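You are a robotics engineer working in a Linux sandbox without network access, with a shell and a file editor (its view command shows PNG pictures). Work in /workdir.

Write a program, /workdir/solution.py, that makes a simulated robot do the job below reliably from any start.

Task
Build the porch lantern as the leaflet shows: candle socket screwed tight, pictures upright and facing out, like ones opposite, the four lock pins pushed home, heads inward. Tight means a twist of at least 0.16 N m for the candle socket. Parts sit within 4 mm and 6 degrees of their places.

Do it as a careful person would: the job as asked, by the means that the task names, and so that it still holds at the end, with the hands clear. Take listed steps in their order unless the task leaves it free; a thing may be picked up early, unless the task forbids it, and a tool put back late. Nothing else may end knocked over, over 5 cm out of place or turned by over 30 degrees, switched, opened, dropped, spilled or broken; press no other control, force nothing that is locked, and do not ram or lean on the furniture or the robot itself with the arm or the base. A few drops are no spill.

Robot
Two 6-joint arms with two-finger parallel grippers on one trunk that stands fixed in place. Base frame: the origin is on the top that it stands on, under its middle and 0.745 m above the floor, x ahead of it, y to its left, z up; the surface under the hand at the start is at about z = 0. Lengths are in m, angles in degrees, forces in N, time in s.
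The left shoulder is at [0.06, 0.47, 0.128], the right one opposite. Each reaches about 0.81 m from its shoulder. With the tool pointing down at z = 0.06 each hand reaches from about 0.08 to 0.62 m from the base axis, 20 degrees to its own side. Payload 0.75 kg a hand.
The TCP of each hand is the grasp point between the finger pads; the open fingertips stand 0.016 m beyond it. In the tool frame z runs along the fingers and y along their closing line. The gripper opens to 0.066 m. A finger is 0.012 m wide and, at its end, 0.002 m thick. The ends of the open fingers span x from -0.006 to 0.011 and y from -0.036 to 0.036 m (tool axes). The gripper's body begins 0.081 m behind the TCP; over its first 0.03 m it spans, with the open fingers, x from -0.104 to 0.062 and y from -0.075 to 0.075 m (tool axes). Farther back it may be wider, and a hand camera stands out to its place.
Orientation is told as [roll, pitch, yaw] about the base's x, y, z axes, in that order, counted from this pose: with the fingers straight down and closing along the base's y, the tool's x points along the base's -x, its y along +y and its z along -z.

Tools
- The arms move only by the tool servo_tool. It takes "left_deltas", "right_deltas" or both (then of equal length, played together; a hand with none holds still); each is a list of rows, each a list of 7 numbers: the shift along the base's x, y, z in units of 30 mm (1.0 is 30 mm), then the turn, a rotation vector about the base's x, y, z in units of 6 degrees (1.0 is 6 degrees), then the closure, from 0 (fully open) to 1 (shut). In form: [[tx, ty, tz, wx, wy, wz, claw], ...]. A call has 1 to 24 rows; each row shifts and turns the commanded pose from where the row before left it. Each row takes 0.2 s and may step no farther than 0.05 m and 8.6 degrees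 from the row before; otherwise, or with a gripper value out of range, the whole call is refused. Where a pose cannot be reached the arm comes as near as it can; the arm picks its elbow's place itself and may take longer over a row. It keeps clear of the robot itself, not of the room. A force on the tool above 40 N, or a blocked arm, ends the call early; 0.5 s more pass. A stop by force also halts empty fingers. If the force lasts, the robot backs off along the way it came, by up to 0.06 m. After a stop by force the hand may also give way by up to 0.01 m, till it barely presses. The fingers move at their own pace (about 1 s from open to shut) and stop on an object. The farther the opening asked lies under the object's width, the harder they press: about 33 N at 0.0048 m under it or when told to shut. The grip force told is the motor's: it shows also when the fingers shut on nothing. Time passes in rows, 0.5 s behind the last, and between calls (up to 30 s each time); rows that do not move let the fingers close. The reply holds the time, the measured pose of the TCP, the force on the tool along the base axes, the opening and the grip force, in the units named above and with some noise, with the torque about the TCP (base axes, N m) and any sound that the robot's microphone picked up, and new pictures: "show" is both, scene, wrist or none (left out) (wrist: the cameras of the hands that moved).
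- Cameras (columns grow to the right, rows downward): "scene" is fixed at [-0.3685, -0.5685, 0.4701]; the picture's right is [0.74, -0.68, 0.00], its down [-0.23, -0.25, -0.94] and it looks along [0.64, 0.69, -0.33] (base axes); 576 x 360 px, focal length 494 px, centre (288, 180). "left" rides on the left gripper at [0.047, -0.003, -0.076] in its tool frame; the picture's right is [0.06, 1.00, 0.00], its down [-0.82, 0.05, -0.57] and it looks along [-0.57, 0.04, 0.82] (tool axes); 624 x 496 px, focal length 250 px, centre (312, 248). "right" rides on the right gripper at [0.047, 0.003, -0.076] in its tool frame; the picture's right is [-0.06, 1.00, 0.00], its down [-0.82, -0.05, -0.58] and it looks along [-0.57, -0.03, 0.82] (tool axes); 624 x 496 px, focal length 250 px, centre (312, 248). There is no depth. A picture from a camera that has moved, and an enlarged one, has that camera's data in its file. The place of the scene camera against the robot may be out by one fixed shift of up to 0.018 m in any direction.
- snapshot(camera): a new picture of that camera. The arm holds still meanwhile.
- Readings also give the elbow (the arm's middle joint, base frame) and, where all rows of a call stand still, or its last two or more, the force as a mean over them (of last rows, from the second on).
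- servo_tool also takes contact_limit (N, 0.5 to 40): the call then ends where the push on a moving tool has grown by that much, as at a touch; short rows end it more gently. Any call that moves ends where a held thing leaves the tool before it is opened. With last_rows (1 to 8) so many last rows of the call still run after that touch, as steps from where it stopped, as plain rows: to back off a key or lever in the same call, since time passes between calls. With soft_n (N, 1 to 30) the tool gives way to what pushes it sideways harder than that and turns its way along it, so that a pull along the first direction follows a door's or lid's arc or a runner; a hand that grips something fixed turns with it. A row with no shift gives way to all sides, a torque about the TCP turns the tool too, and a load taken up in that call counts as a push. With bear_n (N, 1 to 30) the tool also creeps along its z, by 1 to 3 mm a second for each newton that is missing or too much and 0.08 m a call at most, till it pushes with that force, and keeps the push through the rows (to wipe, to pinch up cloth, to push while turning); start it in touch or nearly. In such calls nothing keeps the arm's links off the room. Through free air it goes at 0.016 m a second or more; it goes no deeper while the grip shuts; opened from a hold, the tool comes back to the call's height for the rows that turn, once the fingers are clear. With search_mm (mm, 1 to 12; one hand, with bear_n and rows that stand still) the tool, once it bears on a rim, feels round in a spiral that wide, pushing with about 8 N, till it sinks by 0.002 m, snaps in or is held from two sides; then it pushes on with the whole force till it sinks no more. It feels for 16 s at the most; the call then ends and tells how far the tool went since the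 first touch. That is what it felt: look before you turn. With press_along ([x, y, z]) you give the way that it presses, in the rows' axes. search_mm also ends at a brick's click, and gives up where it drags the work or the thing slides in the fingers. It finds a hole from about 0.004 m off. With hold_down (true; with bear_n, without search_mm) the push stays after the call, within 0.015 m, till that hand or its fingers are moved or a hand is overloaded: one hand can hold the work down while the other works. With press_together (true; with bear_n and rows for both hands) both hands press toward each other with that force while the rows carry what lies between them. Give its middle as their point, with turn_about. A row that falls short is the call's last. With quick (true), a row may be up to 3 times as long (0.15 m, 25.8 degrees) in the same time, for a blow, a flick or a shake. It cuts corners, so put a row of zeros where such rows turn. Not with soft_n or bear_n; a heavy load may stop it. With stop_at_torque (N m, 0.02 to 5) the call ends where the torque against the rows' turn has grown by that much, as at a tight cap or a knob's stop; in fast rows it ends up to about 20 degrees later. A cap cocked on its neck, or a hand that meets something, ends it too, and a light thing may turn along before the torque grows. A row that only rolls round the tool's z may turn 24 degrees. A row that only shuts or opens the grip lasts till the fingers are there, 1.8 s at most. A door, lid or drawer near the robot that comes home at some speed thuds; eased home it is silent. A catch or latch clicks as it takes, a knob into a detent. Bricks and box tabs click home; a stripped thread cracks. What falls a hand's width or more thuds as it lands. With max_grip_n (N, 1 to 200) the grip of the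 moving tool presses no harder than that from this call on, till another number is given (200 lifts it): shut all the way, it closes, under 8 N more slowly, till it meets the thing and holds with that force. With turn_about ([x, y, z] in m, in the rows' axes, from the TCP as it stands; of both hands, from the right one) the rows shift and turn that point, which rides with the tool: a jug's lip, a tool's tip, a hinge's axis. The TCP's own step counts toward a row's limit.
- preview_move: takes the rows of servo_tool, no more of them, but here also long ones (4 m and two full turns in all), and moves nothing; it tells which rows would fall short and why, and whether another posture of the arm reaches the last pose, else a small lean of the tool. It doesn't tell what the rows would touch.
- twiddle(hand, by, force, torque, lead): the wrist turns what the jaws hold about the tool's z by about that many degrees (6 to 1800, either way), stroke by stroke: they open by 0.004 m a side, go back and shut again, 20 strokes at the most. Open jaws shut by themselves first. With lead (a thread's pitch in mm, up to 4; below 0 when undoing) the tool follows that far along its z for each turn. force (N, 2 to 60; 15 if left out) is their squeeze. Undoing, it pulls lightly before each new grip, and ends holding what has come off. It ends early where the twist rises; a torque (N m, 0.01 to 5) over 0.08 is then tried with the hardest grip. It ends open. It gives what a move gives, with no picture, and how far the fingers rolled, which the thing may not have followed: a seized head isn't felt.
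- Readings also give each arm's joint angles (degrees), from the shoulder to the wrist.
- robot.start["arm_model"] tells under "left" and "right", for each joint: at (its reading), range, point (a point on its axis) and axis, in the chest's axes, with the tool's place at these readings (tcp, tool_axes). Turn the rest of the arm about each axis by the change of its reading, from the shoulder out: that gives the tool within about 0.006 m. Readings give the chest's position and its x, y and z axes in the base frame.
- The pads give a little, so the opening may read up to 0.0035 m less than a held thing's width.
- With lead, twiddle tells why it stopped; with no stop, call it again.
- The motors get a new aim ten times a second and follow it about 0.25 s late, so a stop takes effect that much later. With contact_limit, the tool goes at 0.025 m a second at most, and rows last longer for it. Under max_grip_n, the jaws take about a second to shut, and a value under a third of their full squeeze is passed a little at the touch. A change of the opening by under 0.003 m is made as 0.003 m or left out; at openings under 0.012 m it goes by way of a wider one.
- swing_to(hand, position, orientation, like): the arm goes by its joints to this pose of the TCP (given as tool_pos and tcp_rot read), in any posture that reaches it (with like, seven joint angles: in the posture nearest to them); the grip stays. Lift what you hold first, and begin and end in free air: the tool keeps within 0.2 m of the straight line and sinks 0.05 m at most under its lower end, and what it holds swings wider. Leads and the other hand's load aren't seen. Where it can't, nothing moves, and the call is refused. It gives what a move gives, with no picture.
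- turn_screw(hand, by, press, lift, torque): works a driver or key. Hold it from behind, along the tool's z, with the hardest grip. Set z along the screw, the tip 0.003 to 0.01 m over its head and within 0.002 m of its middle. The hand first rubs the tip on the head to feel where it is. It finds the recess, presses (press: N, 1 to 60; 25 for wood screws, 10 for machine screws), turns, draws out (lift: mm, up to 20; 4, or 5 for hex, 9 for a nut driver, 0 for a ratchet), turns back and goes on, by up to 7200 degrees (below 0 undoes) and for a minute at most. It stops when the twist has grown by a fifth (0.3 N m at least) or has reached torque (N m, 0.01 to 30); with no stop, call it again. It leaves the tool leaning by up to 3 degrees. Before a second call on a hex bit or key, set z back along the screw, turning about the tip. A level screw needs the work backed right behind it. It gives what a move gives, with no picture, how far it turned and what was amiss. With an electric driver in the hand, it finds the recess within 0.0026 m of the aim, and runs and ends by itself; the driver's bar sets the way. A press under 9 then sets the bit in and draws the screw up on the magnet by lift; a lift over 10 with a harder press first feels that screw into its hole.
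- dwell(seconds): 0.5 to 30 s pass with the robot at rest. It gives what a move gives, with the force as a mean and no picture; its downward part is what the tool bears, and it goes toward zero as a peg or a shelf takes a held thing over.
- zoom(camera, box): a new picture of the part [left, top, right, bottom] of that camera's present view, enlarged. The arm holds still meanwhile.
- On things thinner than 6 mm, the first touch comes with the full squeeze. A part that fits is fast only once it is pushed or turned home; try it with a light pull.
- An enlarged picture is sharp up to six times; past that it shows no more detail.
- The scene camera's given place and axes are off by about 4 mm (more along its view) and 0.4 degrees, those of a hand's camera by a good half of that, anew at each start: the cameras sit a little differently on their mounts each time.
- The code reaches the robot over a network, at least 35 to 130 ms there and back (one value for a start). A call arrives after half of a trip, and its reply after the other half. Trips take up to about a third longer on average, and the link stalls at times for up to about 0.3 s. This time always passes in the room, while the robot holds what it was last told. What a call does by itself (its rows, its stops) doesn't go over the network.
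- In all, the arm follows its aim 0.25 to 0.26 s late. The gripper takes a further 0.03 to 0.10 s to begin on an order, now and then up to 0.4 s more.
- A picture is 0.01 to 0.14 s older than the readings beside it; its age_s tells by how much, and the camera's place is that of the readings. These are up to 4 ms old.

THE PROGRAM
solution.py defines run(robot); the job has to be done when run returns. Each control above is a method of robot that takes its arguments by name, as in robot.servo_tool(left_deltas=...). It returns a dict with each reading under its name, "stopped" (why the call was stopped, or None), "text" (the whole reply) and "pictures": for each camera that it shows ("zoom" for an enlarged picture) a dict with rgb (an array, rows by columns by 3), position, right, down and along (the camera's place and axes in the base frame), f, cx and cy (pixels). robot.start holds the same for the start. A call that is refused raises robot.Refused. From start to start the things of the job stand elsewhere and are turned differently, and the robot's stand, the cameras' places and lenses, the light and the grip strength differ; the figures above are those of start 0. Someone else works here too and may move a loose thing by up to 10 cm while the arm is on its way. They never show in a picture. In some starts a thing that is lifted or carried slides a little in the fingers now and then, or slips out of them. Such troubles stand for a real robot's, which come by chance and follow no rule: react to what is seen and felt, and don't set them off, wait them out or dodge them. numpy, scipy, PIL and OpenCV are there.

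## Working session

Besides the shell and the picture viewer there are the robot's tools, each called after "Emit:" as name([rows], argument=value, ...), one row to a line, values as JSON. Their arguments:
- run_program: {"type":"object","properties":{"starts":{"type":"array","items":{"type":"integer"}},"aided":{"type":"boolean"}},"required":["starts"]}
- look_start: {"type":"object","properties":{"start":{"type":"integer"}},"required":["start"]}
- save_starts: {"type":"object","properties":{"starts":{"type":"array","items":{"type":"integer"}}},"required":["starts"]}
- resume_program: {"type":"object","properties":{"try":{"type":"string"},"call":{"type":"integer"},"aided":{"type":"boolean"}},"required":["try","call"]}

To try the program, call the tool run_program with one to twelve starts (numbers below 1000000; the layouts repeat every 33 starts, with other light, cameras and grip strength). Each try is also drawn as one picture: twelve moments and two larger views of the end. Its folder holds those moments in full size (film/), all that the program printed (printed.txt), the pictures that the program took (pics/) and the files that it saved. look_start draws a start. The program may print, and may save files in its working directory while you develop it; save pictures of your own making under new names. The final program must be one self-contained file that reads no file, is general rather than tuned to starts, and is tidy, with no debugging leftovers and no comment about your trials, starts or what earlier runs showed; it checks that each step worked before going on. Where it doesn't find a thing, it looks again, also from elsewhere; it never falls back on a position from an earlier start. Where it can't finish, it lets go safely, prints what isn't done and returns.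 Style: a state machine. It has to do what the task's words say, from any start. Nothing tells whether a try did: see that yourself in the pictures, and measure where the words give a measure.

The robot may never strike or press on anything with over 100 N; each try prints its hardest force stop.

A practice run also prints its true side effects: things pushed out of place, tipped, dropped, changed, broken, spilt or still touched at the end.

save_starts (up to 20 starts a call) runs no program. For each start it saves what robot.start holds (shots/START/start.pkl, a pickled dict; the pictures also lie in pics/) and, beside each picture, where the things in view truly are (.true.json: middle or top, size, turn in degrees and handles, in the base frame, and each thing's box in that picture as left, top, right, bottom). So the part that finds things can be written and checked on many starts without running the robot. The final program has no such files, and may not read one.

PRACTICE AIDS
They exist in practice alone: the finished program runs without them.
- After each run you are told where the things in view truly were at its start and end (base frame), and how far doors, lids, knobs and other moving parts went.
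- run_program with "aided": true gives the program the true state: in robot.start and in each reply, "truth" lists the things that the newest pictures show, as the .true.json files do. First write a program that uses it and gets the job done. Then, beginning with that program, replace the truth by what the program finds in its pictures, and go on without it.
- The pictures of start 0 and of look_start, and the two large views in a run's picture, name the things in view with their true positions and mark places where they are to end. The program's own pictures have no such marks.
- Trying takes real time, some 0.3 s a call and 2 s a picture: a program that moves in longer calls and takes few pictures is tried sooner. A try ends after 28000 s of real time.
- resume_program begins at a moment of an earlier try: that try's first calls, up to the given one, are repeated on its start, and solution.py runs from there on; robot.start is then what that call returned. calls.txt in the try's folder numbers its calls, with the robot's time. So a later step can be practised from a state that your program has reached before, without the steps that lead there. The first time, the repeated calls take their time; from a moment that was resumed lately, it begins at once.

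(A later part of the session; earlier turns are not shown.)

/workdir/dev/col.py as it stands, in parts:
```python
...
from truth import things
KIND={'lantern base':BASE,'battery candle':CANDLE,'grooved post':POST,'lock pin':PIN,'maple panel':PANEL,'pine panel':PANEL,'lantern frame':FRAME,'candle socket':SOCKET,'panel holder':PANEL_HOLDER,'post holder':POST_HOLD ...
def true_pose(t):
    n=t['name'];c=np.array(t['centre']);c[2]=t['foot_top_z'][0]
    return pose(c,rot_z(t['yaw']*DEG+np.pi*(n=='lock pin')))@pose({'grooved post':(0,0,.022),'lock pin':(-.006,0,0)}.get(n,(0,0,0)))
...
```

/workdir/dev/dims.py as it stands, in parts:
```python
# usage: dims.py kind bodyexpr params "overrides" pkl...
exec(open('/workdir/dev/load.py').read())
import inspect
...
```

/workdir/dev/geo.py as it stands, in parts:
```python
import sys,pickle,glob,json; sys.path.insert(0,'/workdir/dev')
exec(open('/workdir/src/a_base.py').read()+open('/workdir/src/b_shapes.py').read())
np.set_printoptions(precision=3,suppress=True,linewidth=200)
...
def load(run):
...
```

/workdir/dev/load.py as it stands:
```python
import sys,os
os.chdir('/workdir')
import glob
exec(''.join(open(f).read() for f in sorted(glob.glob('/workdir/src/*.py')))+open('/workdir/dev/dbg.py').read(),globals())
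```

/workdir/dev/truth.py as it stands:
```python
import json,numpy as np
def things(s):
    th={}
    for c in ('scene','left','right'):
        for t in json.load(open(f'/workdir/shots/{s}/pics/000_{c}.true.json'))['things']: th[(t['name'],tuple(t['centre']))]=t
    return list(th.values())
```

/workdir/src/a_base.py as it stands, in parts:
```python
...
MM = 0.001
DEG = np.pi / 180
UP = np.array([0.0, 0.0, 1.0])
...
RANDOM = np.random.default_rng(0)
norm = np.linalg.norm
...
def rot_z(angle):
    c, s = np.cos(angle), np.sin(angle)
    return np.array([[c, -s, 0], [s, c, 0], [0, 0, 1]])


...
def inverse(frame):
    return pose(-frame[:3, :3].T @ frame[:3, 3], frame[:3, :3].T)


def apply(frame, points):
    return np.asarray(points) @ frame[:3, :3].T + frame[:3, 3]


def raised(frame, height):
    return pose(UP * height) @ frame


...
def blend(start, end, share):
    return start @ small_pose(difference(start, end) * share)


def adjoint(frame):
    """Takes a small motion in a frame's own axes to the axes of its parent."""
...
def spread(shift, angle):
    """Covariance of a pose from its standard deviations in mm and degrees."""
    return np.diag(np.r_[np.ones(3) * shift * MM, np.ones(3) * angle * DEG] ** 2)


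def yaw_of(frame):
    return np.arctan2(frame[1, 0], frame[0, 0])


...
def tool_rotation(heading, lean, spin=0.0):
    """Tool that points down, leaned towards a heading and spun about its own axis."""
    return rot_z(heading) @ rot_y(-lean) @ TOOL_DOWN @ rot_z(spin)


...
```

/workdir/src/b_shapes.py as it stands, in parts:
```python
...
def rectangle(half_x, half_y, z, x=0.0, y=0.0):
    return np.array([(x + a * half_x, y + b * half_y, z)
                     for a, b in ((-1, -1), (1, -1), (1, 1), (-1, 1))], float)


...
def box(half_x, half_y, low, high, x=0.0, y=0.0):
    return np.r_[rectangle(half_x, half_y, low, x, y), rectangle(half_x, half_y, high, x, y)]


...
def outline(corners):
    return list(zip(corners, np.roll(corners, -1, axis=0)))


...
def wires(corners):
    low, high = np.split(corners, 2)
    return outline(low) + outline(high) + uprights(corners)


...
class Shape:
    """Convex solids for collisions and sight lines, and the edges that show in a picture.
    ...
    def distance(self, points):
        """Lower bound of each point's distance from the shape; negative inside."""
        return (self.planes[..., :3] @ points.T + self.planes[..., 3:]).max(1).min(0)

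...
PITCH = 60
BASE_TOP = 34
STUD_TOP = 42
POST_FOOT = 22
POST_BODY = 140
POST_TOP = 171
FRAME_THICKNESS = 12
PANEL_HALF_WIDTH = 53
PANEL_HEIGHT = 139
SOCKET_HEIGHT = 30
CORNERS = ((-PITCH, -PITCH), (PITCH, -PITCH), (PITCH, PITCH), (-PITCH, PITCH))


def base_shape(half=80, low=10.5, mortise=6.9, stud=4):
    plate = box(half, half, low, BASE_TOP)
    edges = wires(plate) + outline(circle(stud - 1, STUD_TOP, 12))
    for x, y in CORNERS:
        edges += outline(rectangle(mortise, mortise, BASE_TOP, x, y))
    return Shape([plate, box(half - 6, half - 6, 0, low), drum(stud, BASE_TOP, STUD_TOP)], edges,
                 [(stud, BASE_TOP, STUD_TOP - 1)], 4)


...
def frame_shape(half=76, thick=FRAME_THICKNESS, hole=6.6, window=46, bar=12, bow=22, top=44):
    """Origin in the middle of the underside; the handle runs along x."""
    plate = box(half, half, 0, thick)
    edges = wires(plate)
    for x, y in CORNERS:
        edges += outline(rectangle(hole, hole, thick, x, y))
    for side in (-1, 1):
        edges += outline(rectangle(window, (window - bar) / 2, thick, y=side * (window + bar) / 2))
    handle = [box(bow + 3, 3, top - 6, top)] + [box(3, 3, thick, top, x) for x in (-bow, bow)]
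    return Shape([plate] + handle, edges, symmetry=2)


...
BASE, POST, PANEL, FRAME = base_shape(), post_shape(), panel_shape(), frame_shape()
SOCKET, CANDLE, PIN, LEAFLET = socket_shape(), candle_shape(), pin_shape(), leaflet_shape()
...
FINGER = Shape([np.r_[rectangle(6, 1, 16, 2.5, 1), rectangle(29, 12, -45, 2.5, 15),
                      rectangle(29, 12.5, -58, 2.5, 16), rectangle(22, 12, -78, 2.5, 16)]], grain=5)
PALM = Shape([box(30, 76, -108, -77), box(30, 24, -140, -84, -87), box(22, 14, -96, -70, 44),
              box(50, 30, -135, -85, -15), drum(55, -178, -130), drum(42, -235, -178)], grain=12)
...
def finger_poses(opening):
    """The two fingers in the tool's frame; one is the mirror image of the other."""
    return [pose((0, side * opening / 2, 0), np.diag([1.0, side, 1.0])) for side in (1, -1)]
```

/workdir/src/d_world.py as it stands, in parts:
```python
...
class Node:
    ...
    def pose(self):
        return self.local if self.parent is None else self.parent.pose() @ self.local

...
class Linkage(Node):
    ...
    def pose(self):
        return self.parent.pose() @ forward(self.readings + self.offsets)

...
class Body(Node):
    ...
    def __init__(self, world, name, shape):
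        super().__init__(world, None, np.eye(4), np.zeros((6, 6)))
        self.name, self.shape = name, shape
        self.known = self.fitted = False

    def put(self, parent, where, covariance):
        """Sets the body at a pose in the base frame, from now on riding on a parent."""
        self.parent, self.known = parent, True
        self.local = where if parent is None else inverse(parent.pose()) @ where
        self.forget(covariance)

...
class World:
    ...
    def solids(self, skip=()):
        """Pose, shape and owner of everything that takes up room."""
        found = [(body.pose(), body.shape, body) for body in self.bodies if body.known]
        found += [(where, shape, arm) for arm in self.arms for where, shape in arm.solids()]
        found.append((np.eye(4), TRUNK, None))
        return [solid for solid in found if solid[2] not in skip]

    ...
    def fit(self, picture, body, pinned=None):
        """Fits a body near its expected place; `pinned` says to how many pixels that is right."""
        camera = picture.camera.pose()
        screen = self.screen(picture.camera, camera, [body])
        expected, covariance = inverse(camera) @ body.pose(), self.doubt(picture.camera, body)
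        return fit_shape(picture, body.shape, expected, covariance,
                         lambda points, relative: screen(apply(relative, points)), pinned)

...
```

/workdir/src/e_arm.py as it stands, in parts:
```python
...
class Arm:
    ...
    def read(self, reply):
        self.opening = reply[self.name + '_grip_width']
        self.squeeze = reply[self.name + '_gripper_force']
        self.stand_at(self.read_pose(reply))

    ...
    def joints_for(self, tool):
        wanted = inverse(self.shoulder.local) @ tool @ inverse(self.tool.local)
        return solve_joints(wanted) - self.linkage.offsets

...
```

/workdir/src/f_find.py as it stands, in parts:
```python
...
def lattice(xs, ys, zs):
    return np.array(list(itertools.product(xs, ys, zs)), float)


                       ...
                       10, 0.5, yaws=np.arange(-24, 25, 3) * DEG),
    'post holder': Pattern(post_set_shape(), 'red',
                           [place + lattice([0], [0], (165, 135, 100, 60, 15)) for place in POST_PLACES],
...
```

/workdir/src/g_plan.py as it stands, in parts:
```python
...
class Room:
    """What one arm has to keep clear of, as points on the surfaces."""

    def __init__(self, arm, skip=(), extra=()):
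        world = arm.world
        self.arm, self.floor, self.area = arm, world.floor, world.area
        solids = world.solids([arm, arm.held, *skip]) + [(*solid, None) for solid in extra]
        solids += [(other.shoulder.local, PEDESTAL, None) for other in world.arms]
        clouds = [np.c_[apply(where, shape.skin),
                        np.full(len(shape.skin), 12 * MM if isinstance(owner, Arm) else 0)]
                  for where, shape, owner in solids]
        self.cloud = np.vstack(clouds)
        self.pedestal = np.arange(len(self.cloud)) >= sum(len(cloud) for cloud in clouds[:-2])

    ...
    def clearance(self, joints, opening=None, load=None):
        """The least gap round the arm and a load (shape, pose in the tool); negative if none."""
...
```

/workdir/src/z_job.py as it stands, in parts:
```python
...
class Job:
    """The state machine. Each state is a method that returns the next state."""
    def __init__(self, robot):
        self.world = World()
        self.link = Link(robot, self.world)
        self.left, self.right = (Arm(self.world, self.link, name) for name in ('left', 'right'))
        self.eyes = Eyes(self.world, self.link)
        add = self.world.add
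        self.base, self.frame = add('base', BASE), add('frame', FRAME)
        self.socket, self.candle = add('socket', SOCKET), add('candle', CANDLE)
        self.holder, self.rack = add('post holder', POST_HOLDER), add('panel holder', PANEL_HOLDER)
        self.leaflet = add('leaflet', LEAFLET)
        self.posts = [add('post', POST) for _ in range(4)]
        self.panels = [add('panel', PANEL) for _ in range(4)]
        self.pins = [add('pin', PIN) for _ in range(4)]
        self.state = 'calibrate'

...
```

View /workdir/dev/a.png

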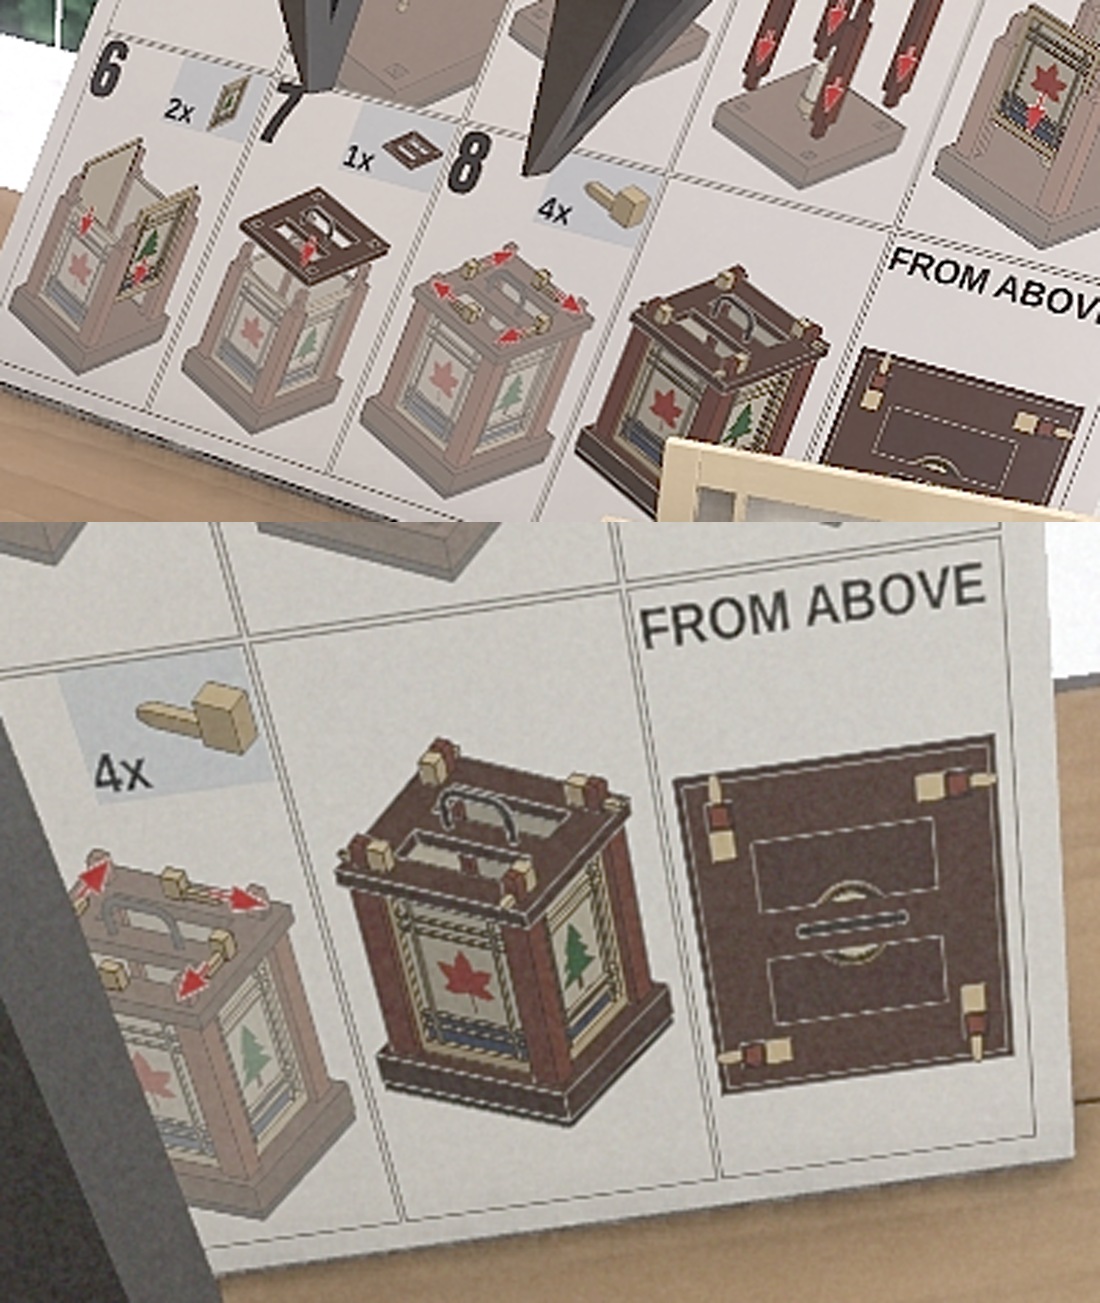

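```bash
cd /workdir
cat > src/i_grips.py <<'E'
# ---------------------------------------------------------------- grips and seats

PINCH = np.array([2.5, 0, 10]) * MM
SPARE = 14 * MM
LEANS = (0, 8, 16, 24, 32, 40, 48, 56, -8, -16, -24, -32, -40)
SQUARE = (0, 90, 180, 270)
ROUND = tuple(range(0, 360, 30))


class Grip:
    """The tool's pose in a part's frame when the fingers pinch a point of it."""

    def __init__(self, point, heading, lean, width, cost=0.0, pinch=PINCH):
        rotation = tool_rotation(heading * DEG, lean * DEG)
        self.pose = pose(np.array(point) * MM - rotation @ pinch, rotation)
        self.lean, self.width = lean, width * MM
        self.cost = cost + 0.6 * (lean / 60) ** 2 + 0.25 * (lean < 0)

    def suits(self, shape):
        points = apply(inverse(self.pose), shape.skin)
        return PALM.distance(points).min() > 6 * MM and all(
            FINGER.distance(apply(inverse(finger), points)).min() > MM
            for finger in finger_poses(self.width + 8 * MM))


def low_point(lean, gap):
    """Height of the pinch at which the finger tips keep a gap over the ground."""
    return gap + 6 * (np.cos(lean * DEG) + abs(np.sin(lean * DEG)))


def all_grips():
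    grips = {
        SOCKET: [Grip((0, 0, 23), heading, lean, 42, pinch=PINCH * (0, 0, 1))
                 for heading in ROUND for lean in LEANS],
        CANDLE: [Grip((0, 0, 41), heading, lean, 34) for heading in ROUND for lean in LEANS],
        POST: [Grip((0, 0, height), heading, lean, 22, cost) for heading in SQUARE for lean in LEANS + (64,)
               for height, cost in ((126, 0), (105, 0.1), (80, 0.2))],
        PANEL: [Grip((x, 0, PANEL_HEIGHT - 7), heading, lean, 5, abs(x) / 90) for heading in (0, 180)
                for lean in LEANS + (64,) for x in (0, -17, 17, -34, 34)],
        FRAME: [Grip((0, 0, low_point(lean, 2.5)), heading, lean, 24) for heading in (0, 180) for lean in LEANS],
        PIN: [Grip((-7.5, 0, low_point(lean, 3.5)), heading, lean, 12) for heading in (0, 180) for lean in LEANS],
    }
    grips[PANEL] += [Grip((side * 47, 0, height), 90 + side * 90, lean, 5, 0.2) for side in (-1, 1)
                     for height in (130, 100, 65) for lean in (30, 45, 60, 75, 90)]
    return {shape: [grip for grip in found if grip.suits(shape)] for shape, found in grips.items()}


GRIPS = all_grips()


class Seat:
    """A place for a part: its pose on a parent, and the way in.

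    The part first touches `depth` before it is home. Each pair holds a point of the part, a mate,
    and the point of the mate that the first one has to meet there.
    """

    def __init__(self, parent, local, depth=0, pairs=(), play=1.0, way=-UP, lead_in=0):
        self.parent, self.local, self.way = parent, local, np.array(way, float)
        self.depth, self.play, self.lead_in = depth * MM, play * MM, lead_in * MM
        self.keys = np.array([key for key, _, _ in pairs], float).reshape(-1, 3) * MM
        self.mates = [mate for _, mate, _ in pairs]
        self.marks = np.array([mark for _, _, mark in pairs], float).reshape(-1, 3) * MM

    def home(self):
        return self.local if self.parent is None else self.parent.pose() @ self.local

    def targets(self):
        return np.array([apply(mate.pose(), mark) for mate, mark in zip(self.mates, self.marks)])

    def entry(self, gap):
        """The part's pose a gap before the first touch, in line with its mates as they stand."""
        where = self.home() @ pose(-self.way * self.depth)
        if self.mates:
            targets = apply(inverse(where), self.targets())
            keys, spans = self.keys - self.keys.mean(0), targets - targets.mean(0)
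            twist = rot_z(np.arctan2(np.cross(keys, spans)[:, 2].sum(), (keys * spans).sum() + 1e-9))
            where = where @ pose(targets.mean(0) - twist @ self.keys.mean(0), twist)
        return where @ pose(-self.way * gap)

    def path(self, gap):
        """Like `entry`, but past the first touch it leads over to the home pose."""
        if gap >= 0 or not self.depth:
            return self.entry(gap)
        return blend(self.entry(0), self.home(), -gap / self.depth)

    def across(self):
        return np.eye(3) - np.outer(self.way, self.way)

    def gaps(self, body):
        """How far each of the part's points is from its first touch; negative once it is in."""
        return (self.targets() - apply(body.pose(), self.keys)) @ self.home()[:3, :3] @ self.way

    def doubt(self, body):
        """Standard deviation of the sideways miss, where it is largest."""
        worst = 0.0
        for key, mate in zip(self.keys, self.mates):
            rows = self.across() @ adjoint(pose(-key))[:3]
            worst = max(worst, np.linalg.eigvalsh(rows @ body.world.doubt(mate, body) @ rows.T)[-1])
        return np.sqrt(worst)


def turned(angle, position):
    return pose(rotation=rot_z(angle * DEG)) @ pose(np.array(position) * MM)


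def socket_seats(base):
    return [Seat(base, turned(yaw, (0, 0, BASE_TOP)), STUD_TOP - BASE_TOP,
                 [((0, 0, 0), base, (0, 0, STUD_TOP))], 0.8) for yaw in ROUND]


def candle_seats(socket):
    return [Seat(socket, turned(yaw, (0, 0, SOCKET_FLOOR)), SOCKET_HEIGHT - SOCKET_FLOOR,
                 [((0, 0, 0), socket, (0, 0, SOCKET_HEIGHT))], 1.2) for yaw in ROUND]


def post_seat(base, corner):
    return Seat(base, turned(90 * corner, (-PITCH, -PITCH, BASE_TOP)), POST_FOOT,
                [((0, 0, -POST_FOOT), base, (*CORNERS[corner], BASE_TOP))], 1.0)


def panel_seat(base, posts, side):
    pairs = [((-PANEL_HALF_WIDTH, 0, 0), posts[side], (7, 0, POST_BODY)),
             ((PANEL_HALF_WIDTH, 0, 0), posts[(side + 1) % 4], (0, 7, POST_BODY))]
    return Seat(base, turned(90 * side, (0, -PITCH, BASE_TOP)), POST_BODY, pairs, 0.6,
                lead_in=POST_TOP - POST_BODY)


def frame_seat(base, posts, quarter):
    pairs = [((*corner, 0), posts[(index + quarter) % 4], (0, 0, POST_TOP))
             for index, corner in enumerate(CORNERS)]
    return Seat(base, turned(90 * quarter, (0, 0, BASE_TOP + POST_BODY)), POST_TOP - POST_BODY, pairs, 1.0)


def pin_seat(post):
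    floor = POST_BODY + FRAME_THICKNESS
    return Seat(post, turned(180, (-6, 0, floor)), 26, [((26, 0, 3), post, (6, 0, floor + 3.6))], 0.7,
                (1, 0, 0))


# ---------------------------------------------------------------- choosing the way to move a part

HOVER = 14 * MM
STANDOFF = 25 * MM


class Move:
    """One arm's share in bringing a part on: its grip, and the seat where it lets go."""

    def __init__(self, body, arm, grip, seat, short=0.0, then=None):
        self.body, self.arm, self.grip, self.seat = body, arm, grip, seat
        self.short, self.then = short, then


class Planner:
    """Rates grips by how easily the arms reach them and how much room they leave."""

    def __init__(self, world):
        self.world, self.rooms, self.known = world, {}, {}

    def room(self, arm, body):
        if (arm, body) not in self.rooms:
            self.rooms[arm, body] = Room(arm, [body, *self.world.arms], slack=7 * MM)
        return self.rooms[arm, body]

    @staticmethod
    def strain(arm, tools):
        """Cost of reaching tool poses; infinite where one is out of reach."""
        least = np.inf
        for tool in tools:
            least = min(least, arm.room(arm.joints_for(tool)))
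            if least < 0.5 * DEG:
                return np.inf
        return 1.5 * max(0, 1 - least / (12 * DEG)) ** 2 + norm(tools[0][:3, 3] - arm.nominal[:3, 3])

    @staticmethod
    def crowding(room, tools, opening):
        gap = min(room.clearance(room.arm.joints_for(tool), opening) for tool in tools)
        return np.inf if gap < 2.5 * MM else max(0, 1 - gap / (12 * MM))

    def take_cost(self, body, arm, grip, where=None, depth=None):
        """Cost of gripping a part where it is and drawing it out."""
        key = body, arm, grip, where is None or where.tobytes()
        if key not in self.known:
            tool = (body.pose() if where is None else where) @ grip.pose
            tools = [tool, tool @ pose(-UP * STANDOFF), raised(tool, (body.sunk if depth is None else depth) + HOVER)]
            cost = self.strain(arm, tools)
            if cost < np.inf:
                cost += self.crowding(self.room(arm, body), tools[:2], grip.width + SPARE)
            self.known[key] = cost
        return self.known[key]

    def seat_cost(self, body, arm, grip, seat):
        """Cost of putting a part into a seat, and how far before home the hand has to let go."""
        key = body.shape, arm, grip, seat
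        if key not in self.known:
            self.known[key] = np.inf, 0.0
            home = seat.home()
            top = home @ pose(-seat.way * (seat.depth + seat.lead_in + HOVER / 2)) @ grip.pose
            strain = self.strain(arm, [top, home @ grip.pose])
            for short in SHORT_STOPS.get(body.shape, [0.0]) if strain < np.inf else ():
                tool = home @ pose(-seat.way * short) @ grip.pose
                cost = self.crowding(self.room(arm, body), [tool, tool @ pose(-UP * STANDOFF), top],
                                     grip.width + 8 * MM) + strain + short / (30 * MM)
                self.known[key] = min(self.known[key], (cost, short))
                if cost < np.inf:
                    break
        return self.known[key]

    def endings(self, body, seats):
        """All ways to seat a part, the cheapest first."""
        found = [(cost + grip.cost, Move(body, arm, grip, seat, short))
                 for seat in seats for arm in self.world.arms for grip in GRIPS[body.shape]
                 if body.shape is not SOCKET or seat.parent is None or grip.lean == 0
                 for cost, short in [self.seat_cost(body, arm, grip, seat)] if cost < np.inf]
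        return sorted(found, key=lambda entry: entry[0])

    def direct(self, bodies, seats):
        """The cheapest move that one arm can make with one grip."""
        best = np.inf, None
        for cost, move in self.endings(bodies[0], seats):
            for body in bodies if cost < best[0] else ():
                total = cost + self.take_cost(body, move.arm, move.grip)
                if total < best[0]:
                    best = total, Move(body, move.arm, move.grip, move.seat, move.short)
        return best

    def beginnings(self, body):
        found = [(self.take_cost(body, arm, grip) + grip.cost, arm, grip)
                 for arm in self.world.arms for grip in GRIPS[body.shape]]
        return sorted((entry for entry in found if entry[0] < np.inf), key=lambda entry: entry[0])

    def free_spots(self, body):
        """Places on the open table in front of the robot."""
        cloud = self.room(self.world.arms[0], body).cloud
        spots = lattice(np.arange(0.14, 0.5, 0.04), np.arange(-0.24, 0.45, 0.04), [0])
        low = cloud[cloud[:, 2] < 0.2, :2]
        return [spot for spot in spots if norm(low - spot[:2], axis=1).min() > body.shape.radius + 0.04]

    def by_table(self, body, seats):
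        """The cheapest move that sets a part down where another grip can bring it home."""
        best, spots = (np.inf, None), self.free_spots(body)
        starts, ends = self.beginnings(body), self.endings(body, seats)
        for _ in range(400 if starts and ends and spots else 0):
            (first, arm, grip), (last, move) = (
                options[int(len(options) * RANDOM.random() ** 3)] for options in (starts, ends))
            spot = Seat(None, pose(spots[RANDOM.integers(len(spots))], rot_z(RANDOM.uniform(0, 2 * np.pi))))
            cost = first + last + self.strain(arm, [spot.home() @ grip.pose])
            if cost + self.strain(move.arm, [spot.home() @ move.grip.pose]) < best[0]:
                cost = first + last + self.take_cost(body, move.arm, move.grip, spot.home(), 0) \
                    + self.take_cost(body, arm, grip, spot.home(), 0)
                best = min(best, (cost, Move(body, arm, grip, spot)), key=lambda entry: entry[0])
        return best

    @staticmethod
    def hand_gap(first, second):
        """The room between two hands on one part, as the second comes and the first leaves."""
        def parts(grip, back):
            tool = grip.pose @ pose(-UP * back)
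            return [(tool @ finger, FINGER) for finger in finger_poses(grip.width + SPARE)] + [(tool, PALM)]
        return min(shape.distance(apply(inverse(where) @ frame, other.skin)).min()
                   for where, shape in parts(first, 0) for frame, other in parts(second, 0))

    def by_hand(self, body, seats):
        """The cheapest move that passes a part in the air to the hand that brings it home."""
        best = np.inf, None
        starts, ends = self.beginnings(body), self.endings(body, seats)
        pairs = sorted(((first + last, arm, grip, move) for first, arm, grip in starts for last, move in ends
                        if arm is not move.arm and norm(grip.pose[:3, 3] - move.grip.pose[:3, 3]) > 0.05
                        and grip.pose[:3, 2] @ move.grip.pose[:3, 2] < 0.6), key=lambda entry: entry[0])
        tried = 0
        for cost, arm, grip, move in pairs:
            if tried == 12 or cost > best[0]:
                break
            if self.hand_gap(grip, move.grip) < HAND_GAP:
                continue
            tried += 1
            for _ in range(120):
                where = pose(RANDOM.uniform((0.14, -0.2, 0.06), (0.4, 0.2, 0.24)), rot_z(RANDOM.uniform(0, 2 * np.pi)))
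                total = cost + sum(self.strain(hand, [where @ hold.pose, where @ hold.pose @ pose(-UP * 0.06)])
                                   for hand, hold in ((arm, grip), (move.arm, move.grip))) + where[2, 3]
                if total < best[0] and self.meeting_is_free(body, where, arm, grip, move):
                    best = total, Move(body, arm, grip, Seat(None, where), then=move)
        return best

    def meeting_is_free(self, body, where, arm, grip, move):
        joints = arm.joints_for(where @ grip.pose)
        if self.room(arm, body).clearance(joints, grip.width, (body.shape, inverse(grip.pose))) < 22 * MM:
            return False
        room = Room(move.arm, [body, *self.world.arms], arm.solids(joints, grip.width))
        return all(room.clearance(move.arm.joints_for(where @ move.grip.pose @ pose(-UP * back)),
                                  move.grip.width + SPARE) > 15 * MM for back in (0, 0.06))

    def best(self, bodies, seats):
        """The best first move towards seating one of the bodies in one of the seats."""
        cost, move = self.direct(bodies, seats)
        if cost > DIRECT_LIMIT:
            relay = self.by_hand if bodies[0].shape is PANEL else self.by_table
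            for body in bodies:
                other_cost, other = relay(body, seats)
                if other_cost - RELAY_BONUS < cost:
                    cost, move = other_cost - RELAY_BONUS, other
        return cost, move


SHORT_STOPS = {PANEL: [0.0, 8 * MM, 16 * MM, 24 * MM, 32 * MM], PIN: [7 * MM]}
HAND_GAP = 25 * MM
DIRECT_LIMIT = 4.0
RELAY_BONUS = 0.0


E
python - <<'E'
def sub(p,a,b,c=1):
    s=open(p).read();assert a in s,(p,a);open(p,'w').write(s.replace(a,b,c))
sub('src/b_shapes.py','SOCKET_HEIGHT = 30\n','SOCKET_HEIGHT = 30\nSOCKET_FLOOR = 15\n')
sub('src/g_plan.py','skip=(), extra=()):','skip=(), extra=(), slack=0.0):')
sub('src/g_plan.py','arm, world.floor, world.area','arm, world.floor - slack, world.area')
sub('src/d_world.py','        self.known = self.fitted = False\n','        self.known, self.seat, self.sunk = False, None, 0.0\n')
E
cat > dev/fake.py <<'E'
exec(open('/workdir/dev/load.py').read())
sys.path.insert(0,'/workdir/dev')
from truth import things
class FakeRobot:
    Refused=KeyError
    def __init__(s,k): s.start=pickle.load(open(f'/workdir/shots/{k}/start.pkl','rb'))
def fake(k):
    job=Job(FakeRobot(k));T=things(k);S=spread(.5,.3);used=set()
    K={'lantern base':'base','battery candle':'candle','grooved post':'post','lock pin':'pin','maple panel':'panel','pine panel':'panel','lantern frame':'frame','candle socket':'socket','panel holder':'panel holder','post holder':'post holder'}
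    for t in T:
        n=K.get(t['name'])
        if not n: continue
        b=next((b for b in job.world.bodies if b.name==n and not b.known),None)
        if b is None: continue
        c=np.array(t['centre']);c[2]=t['foot_top_z'][0]
        b.put(None,pose(c,rot_z(t['yaw']*DEG+np.pi*(n=='pin')))@pose({'post':(0,0,.022),'pin':(-.006,0,0)}.get(n,(0,0,0))),S)
        b.sunk={'post':.022,'panel':.018}.get(n,0);b.kind=t['name'].split()[0]
    P=[p for p in job.posts if p.known]
    if not job.holder.known and P: job.holder.put(None,pose(np.mean([p.pose()[:3,3] for p in P],0)*(1,1,0),P[0].pose()[:3,:3]),S)
    P=[p for p in job.panels if p.known]
    if not job.rack.known and P: job.rack.put(None,pose(np.mean([p.pose()[:3,3] for p in P],0)*(1,1,0),P[0].pose()[:3,:3]),S)
    job.leaflet.put(None,pose((max(job.base.pose()[0,3]+.16,.55),.08,0)),S)
    return job
E
cat > dev/plan.py <<'E'
exec(open('/workdir/dev/fake.py').read())
S=spread(.5,.3)
def do(job,bodies,seats,out):
    for rep in range(3):
        bodies=[b for b in bodies if b.known and b.seat is None]
        if not bodies: out.append('-');return
        c,m=Planner(job.world).best(bodies,seats)
        if m is None: out.append('NONE');m=Move(bodies[0],None,None,seats[0]);break
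        d=lambda m:f"{m.arm.name[0]}{m.grip.lean}"+(f"s{m.short*1e3:.0f}" if m.short and m.body.shape is PANEL else '')
        if m.then: out.append(f"{d(m)}>>{d(m.then)}:{c:.1f}");m=m.then;break
        if m.seat.parent is None: out.append(f"T{d(m)}");m.body.put(None,m.seat.home(),S);m.body.sunk=0;continue
        out.append(f"{d(m)}:{c:.1f}");break
    m.body.put(m.seat.parent,m.seat.home(),S);m.body.seat=m.seat
    return m
for k in eval(sys.argv[1]):
    job=fake(k);out=[];t=time.time();b=job.base
    do(job,[job.socket],socket_seats(b),out)
    if not job.socket.known: job.socket.put(b,socket_seats(b)[0].home(),S)
    do(job,[job.candle],candle_seats(job.socket),out);out.append('|')
    seats=[post_seat(b,c) for c in range(4)];posts=[None]*4;free=list(seats)
    for _ in range(4):
        m=do(job,job.posts,free,out)
        if m: posts[seats.index(m.seat)]=m.body;free.remove(m.seat)
    if None in posts: print(k,' '.join(out));continue
    out.append('|');pl=Planner(job.world);q=int(np.argmin([pl.direct([job.frame],[frame_seat(b,posts,q),frame_seat(b,posts,q+2)])[0] for q in (0,1)])) if job.frame.known else 0
    for kind,qq in(('maple',q),('pine',1-q)):
        free=[panel_seat(b,posts,s) for s in(qq,qq+2)]
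        for _ in range(2):
            m=do(job,[p for p in job.panels if getattr(p,'kind','')==kind],free,out)
            if m: free.remove(m.seat)
    out.append('|');do(job,[job.frame],[frame_seat(b,posts,q),frame_seat(b,posts,q+2)],out);out.append('|')
    free=[pin_seat(p) for p in posts]
    for _ in range(4):
        m=do(job,job.pins,free,out)
        if m: free.remove(m.seat)
    print(k,' '.join(out),f'{time.time()-t:.0f}s',flush=True)
E
python dev/plan.py "range(6)"
```

```text
0 r0:1.1 l0:0.8 | l0:0.8 l0:0.9 l8:1.0 l16:1.2 | r-32:2.1 r45>>l-24:3.5 r-32:1.8 r30>>l-40s32:4.7 | NONE | l8:2.0 l24:2.0 Tl8 l16:1.8 - 24s
1 Tl16 l0:0.8 l0:0.9 | l0:0.8 l0:0.8 l0:0.9 l8:1.0 | r-40s16:3.0 r60>>l-24:3.3 l40s32:3.3 r60>>l-16:3.0 | NONE | l16:1.7 l0:1.8 l16:1.8 Tl48 l8:1.7 23s
2 NONE r16:1.2 | l0:0.9 l24:1.1 l16:1.2 Tl8 r24:1.3 | r-40s16:2.9 NONE r30>>l-40s32:5.4 NONE | NONE | r16:2.1 l0:2.1 l-24:2.1 NONE 16s
3 l0:1.1 l0:1.1 | l0:0.9 l0:0.9 l24:1.5 l24:2.0 | r45>>l40s16:4.6 NONE r56s32:3.9 NONE | NONE | l8:1.8 l24:2.1 l-32:2.3 - 11s
4 l0:1.1 r8:1.0 | l0:0.8 l0:0.9 l0:0.9 l16:1.1 | r30>>l-40s32:4.7 NONE r32:2.3 NONE | NONE | l8:1.7 l16:1.8 l0:2.1 l24:2.2 23s
5 l0:0.9 l0:1.0 | l0:0.8 l8:0.9 l16:1.1 Tl0 r0:1.0 | r32:1.9 r40>>l-32s16:4.5 r24:1.7 r48s24:3.4 | NONE | l8:1.8 l-24:2.5 l32:2.5 - 21s
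```

```bash
cd /workdir && python - <<'E'
def sub(p,a,b,c=1):
    s=open(p).read();assert a in s,(p,a);open(p,'w').write(s.replace(a,b,c))
sub('src/b_shapes.py','''    return Shape([plate] + handle, edges, symmetry=2)''','''    rim, middle = (half - window) / 2, (half + window) / 2
    bars = [box(half, bar, 0, thick)] + [box(half, rim, 0, thick, y=y) for y in (-middle, middle)]
    bars += [box(rim, half, 0, thick, x) for x in (-middle, middle)]
    return Shape(bars + handle, edges, symmetry=2)''')
sub('src/b_shapes.py',"    edges = wires(plate)\n    for x, y in CORNERS:\n        edges += outline(rectangle(hole","    edges = wires(box(half, half, 0, thick))\n    for x, y in CORNERS:\n        edges += outline(rectangle(hole")
sub('src/b_shapes.py',"    plate = box(half, half, 0, thick)\n    edges = wires(box","    edges = wires(box")
E
cat > dev/t.py <<'E'
exec(open('/workdir/dev/fake.py').read())
print({k:len(v) for k,v in zip('socket candle post panel frame pin'.split(),GRIPS.values())})
S=spread(.5,.3)
for k in range(33):
    job=fake(k);b=job.base;pl=Planner(job.world)
    o=f'{k} base {b.pose()[:2,3].round(2)} {yaw_of(b.pose())/DEG%90:.0f} '
    for a in job.world.arms:
        o+=f" {a.name[0]} d={norm((b.pose()-a.nominal)[:2,3]):.3f} room {max(a.room(a.joints_for(pose(b.pose()[:3,3]+(0,0,.075),tool_rotation(h*DEG,0)))) for h in ROUND)/DEG:.1f}"
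    for c,p in enumerate(job.posts): s=post_seat(b,c);p.put(b,s.home(),S)
    for side in range(4):
        s=panel_seat(b,job.posts,side);E=pl.endings(job.panels[0],[s])
        o+=' | '+' '.join(next((f"{a.name[0]}{m.grip.lean}s{m.short*1e3:.0f}:{c:.1f}" for c,m in E if m.arm is a),'-') for a in job.world.arms)
    print(o)
E
python dev/t.py
```

```text
{'socket': 156, 'candle': 156, 'post': 136, 'panel': 166, 'frame': 26, 'pin': 26}
0 base [0.32 0.03] 8  l d=0.512 room 34.5 r d=0.566 room 20.0 | l-24s0:1.0 - | l24s0:1.2 r-32s0:1.4 | - r-32s0:1.7 | l-32s0:1.5 r56s32:3.0
1 base [0.32 0.1 ] 0  l d=0.456 room 45.5 r d=0.622 room -2.7 | l-24s0:1.1 - | l8s0:0.5 - | l8s0:0.5 r-40s16:2.5 | l-32s0:1.9 -
2 base [0.43 0.02] 82  l d=0.586 room 6.5 r d=0.616 room -2.7 | l-40s8:2.1 r-40s16:2.4 | - r56s32:2.9 | - - | l-40s8:2.1 -
3 base [0.45 0.06] 50  l d=0.569 room 18.9 r d=0.660 room -2.7 | l40s16:2.1 - | - r56s32:3.0 | l32s0:1.7 - | - r56s32:3.0
4 base [0.32 0.05] 81  l d=0.492 room 38.6 r d=0.578 room 14.5 | l16s0:0.5 - | l16s0:0.6 r32s0:1.9 | l-40s16:2.5 r56s32:2.9 | l-40s8:2.1 r48s24:2.6
5 base [ 0.36 -0.01] 2  l d=0.565 room 20.3 r d=0.546 room 26.2 | l-40s8:2.0 - | l32s0:1.5 r24s0:1.4 | - r32s0:1.4 | l48s24:2.6 r48s24:2.5
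6 base [0.34 0.17] 7  l d=0.406 room 51.6 r d=0.701 room -2.7 | l16s0:0.5 - | l8s0:0.4 - | l8s0:0.4 - | l16s0:0.7 -
7 base [0.39 0.06] 80  l d=0.532 room 29.8 r d=0.622 room -2.7 | l-24s0:1.1 r48s24:2.6 | l48s24:2.5 - | l56s32:2.9 r56s32:3.0 | l-24s0:1.1 -
8 base [0.33 0.08] 88  l d=0.474 room 42.1 r d=0.617 room -2.7 | l-32s0:1.4 r56s32:3.1 | l16s0:0.5 - | l16s0:0.5 r-40s16:2.4 | l-40s8:2.1 -
9 base [0.38 0.13] 16  l d=0.467 room 43.4 r d=0.675 room -2.7 | l16s0:0.5 - | l16s0:0.5 - | l48s24:2.5 - | l-24s0:1.1 -
10 base [0.33 0.09] 85  l d=0.467 room 43.5 r d=0.621 room -2.7 | l16s0:0.5 - | l16s0:0.5 r48s24:2.6 | l-32s0:1.7 - | l-32s0:1.4 r56s32:3.0
11 base [0.37 0.08] 17  l d=0.493 room 38.5 r d=0.633 room -2.7 | l-32s0:1.4 - | l16s0:0.6 - | l16s0:0.6 r56s32:3.0 | - r48s24:2.6
12 base [0.48 0.08] 20  l d=0.572 room 17.7 r d=0.687 room -2.7 | l48s24:2.6 - | l40s16:2.1 - | l32s0:1.5 - | - -
13 base [0.25 0.02] 20  l d=0.487 room 39.6 r d=0.528 room 30.9 | l24s0:1.2 r48s24:2.5 | l-24s0:1.5 r56s32:2.9 | l16s0:0.6 r-24s0:1.1 | - r-24s0:1.1
14 base [0.38 0.06] 1  l d=0.521 room 32.4 r d=0.622 room -2.7 | l-24s0:1.1 r48s24:2.5 | l56s32:2.9 r56s32:2.9 | l40s16:2.3 - | l-24s0:1.1 -
15 base [0.32 0.03] 23  l d=0.510 room 34.9 r d=0.569 room 18.6 | l24s0:1.3 - | l-32s0:1.4 r56s32:3.0 | l24s0:1.2 r32s0:1.7 | - r32s0:1.5
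16 base [ 0.38 -0.01] 61  l d=0.575 room 16.2 r d=0.560 room 22.0 | l48s24:2.6 - | - r40s16:2.1 | l32s0:1.5 - | l40s16:2.2 r32s0:1.5
17 base [0.29 0.05] 6  l d=0.478 room 41.4 r d=0.573 room 17.3 | l16s0:0.5 - | l16s0:0.6 r32s0:1.5 | l56s32:2.9 r-40s8:2.1 | l-24s0:1.1 r48s24:2.9
18 base [0.46 0.09] 58  l d=0.548 room 25.6 r d=0.689 room -2.7 | l48s24:2.5 - | l-32s0:1.9 - | - - | l32s0:1.5 -
19 base [0.42 0.22] 63  l d=0.439 room 48.5 r d=0.782 room -2.7 | l16s0:0.5 - | l16s0:0.5 - | - - | l8s0:0.5 -
20 base [0.32 0.02] 88  l d=0.517 room 33.4 r d=0.556 room 23.4 | l-40s8:2.1 r-40s16:2.5 | l-24s0:1.1 - | l-16s0:0.9 r-32s0:1.5 | - r-32s0:1.9
21 base [0.41 0.04] 41  l d=0.552 room 24.5 r d=0.622 room -2.7 | - r56s32:3.0 | l32s0:1.5 - | - r48s24:2.6 | l32s0:1.5 -
22 base [0.34 0.07] 80  l d=0.488 room 39.4 r d=0.613 room -2.7 | l-40s8:2.1 r56s32:3.0 | l16s0:0.5 - | l16s0:0.5 r40s16:2.2 | l-40s8:2.1 -
23 base [0.35 0.13] 13  l d=0.450 room 46.5 r d=0.666 room -2.7 | l8s0:0.5 - | l8s0:0.5 r56s32:3.0 | l-40s8:2.0 - | l-16s0:0.8 -
24 base [0.35 0.06] 85  l d=0.498 room 37.4 r d=0.604 room -2.7 | l-40s8:2.1 r56s32:3.0 | l16s0:0.5 - | l16s0:0.6 r40s16:2.1 | l48s24:2.5 r56s32:2.9
25 base [0.2  0.13] 40  l d=0.368 room 42.4 r d=0.615 room -2.7 | l16s0:0.7 r-40s16:2.4 | l8s0:0.4 - | l0s0:0.4 - | l8s0:0.5 r48s24:2.5
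26 base [0.36 0.1 ] 3  l d=0.480 room 41.1 r d=0.645 room -2.7 | l16s0:0.5 - | l16s0:0.5 r48s24:2.6 | l-40s16:2.3 - | l-32s0:1.4 -
27 base [0.32 0.15] 77  l d=0.406 room 51.6 r d=0.674 room -2.7 | l16s0:0.5 - | l16s0:0.6 - | l8s0:0.4 - | l8s0:0.4 r56s32:3.0
28 base [0.33 0.08] 0  l d=0.474 room 42.1 r d=0.610 room -2.7 | l-40s16:2.4 r56s32:2.9 | l-32s0:1.4 r56s32:3.0 | l16s0:0.5 - | l16s0:0.5 r40s16:2.1
29 base [0.45 0.05] 52  l d=0.572 room 17.6 r d=0.646 room -2.7 | - r56s32:3.0 | l40s16:2.1 - | - r56s32:3.1 | l32s0:1.7 -
30 base [ 0.28 -0.04] 87  l d=0.552 room 24.6 r d=0.487 room 39.7 | - r16s0:0.5 | l-40s16:2.4 r24s0:1.4 | l32s0:1.5 - | l32s0:1.5 r16s0:0.6
31 base [0.38 0.02] 25  l d=0.555 room 23.6 r d=0.585 room 9.0 | - r-32s0:1.8 | l40s16:2.1 - | l56s32:2.9 r56s32:3.0 | l32s0:1.5 r-40s16:2.3
32 base [0.45 0.1 ] 46  l d=0.539 room 28.1 r d=0.693 room -2.7 | l56s32:3.3 - | l32s0:1.5 - | - - | l32s0:1.5 -
```

```bash
cd /workdir && python - <<'E'
def sub(p,a,b,c=1):
    s=open(p).read();assert a in s,(p,a);open(p,'w').write(s.replace(a,b,c))
p='src/i_grips.py'
sub(p,"for lean in LEANS + (64,) for x in (0, -17, 17, -34, 34)]","for lean in LEANS + (64, 72, 80, -48, -56) for x in (0, -17, 17, -34, 34)]")
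sub(p,"24 * MM, 32 * MM]","24 * MM, 32 * MM, 40 * MM, 48 * MM]")
E
sed -i 's/for k in range(33):/for k in (2,3,7,12,14,16,18,19,21,29,31,32):/' dev/t.py; python dev/t.py
```

```text
{'socket': 156, 'candle': 156, 'post': 136, 'panel': 202, 'frame': 26, 'pin': 26}
2 base [0.43 0.02] 82  l d=0.586 room 6.5 r d=0.616 room -2.7 | l-40s8:2.1 r-40s16:2.4 | l64s40:3.5 r56s32:2.9 | l72s48:3.9 r64s40:3.4 | l-40s8:2.1 -
3 base [0.45 0.06] 50  l d=0.569 room 18.9 r d=0.660 room -2.7 | l40s16:2.1 - | - r56s32:3.0 | l32s0:1.7 - | l64s48:3.7 r56s32:3.0
7 base [0.39 0.06] 80  l d=0.532 room 29.8 r d=0.622 room -2.7 | l-24s0:1.1 r48s24:2.6 | l48s24:2.5 r64s40:3.5 | l56s32:2.9 r56s32:3.0 | l-24s0:1.1 -
12 base [0.48 0.08] 20  l d=0.572 room 17.7 r d=0.687 room -2.7 | l48s24:2.6 - | l40s16:2.1 - | l32s0:1.5 - | - r56s40:3.4
14 base [0.38 0.06] 1  l d=0.521 room 32.4 r d=0.622 room -2.7 | l-24s0:1.1 r48s24:2.5 | l56s32:2.9 r56s32:2.9 | l40s16:2.3 r64s40:3.6 | l-24s0:1.1 -
16 base [ 0.38 -0.01] 61  l d=0.575 room 16.2 r d=0.560 room 22.0 | l48s24:2.6 r64s40:3.3 | - r40s16:2.1 | l32s0:1.5 - | l40s16:2.2 r32s0:1.5
18 base [0.46 0.09] 58  l d=0.548 room 25.6 r d=0.689 room -2.7 | l48s24:2.5 r56s40:3.4 | l-32s0:1.9 - | - r56s48:3.7 | l32s0:1.5 -
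19 base [0.42 0.22] 63  l d=0.439 room 48.5 r d=0.782 room -2.7 | l16s0:0.5 - | l16s0:0.5 - | l64s40:3.3 - | l8s0:0.5 -
21 base [0.41 0.04] 41  l d=0.552 room 24.5 r d=0.622 room -2.7 | l64s48:3.6 r48s40:3.0 | l32s0:1.5 - | - r48s24:2.6 | l32s0:1.5 -
29 base [0.45 0.05] 52  l d=0.572 room 17.6 r d=0.646 room -2.7 | l64s40:3.3 r48s40:3.0 | l40s16:2.1 - | - r48s40:3.0 | l32s0:1.7 -
31 base [0.38 0.02] 25  l d=0.555 room 23.6 r d=0.585 room 9.0 | - r-32s0:1.8 | l40s16:2.1 - | l-48s16:2.6 r56s32:3.0 | l32s0:1.5 r-40s16:2.3
32 base [0.45 0.1 ] 46  l d=0.539 room 28.1 r d=0.693 room -2.7 | l-56s24:3.2 r64s48:3.8 | l32s0:1.5 - | - r56s40:3.4 | l32s0:1.5 -
```

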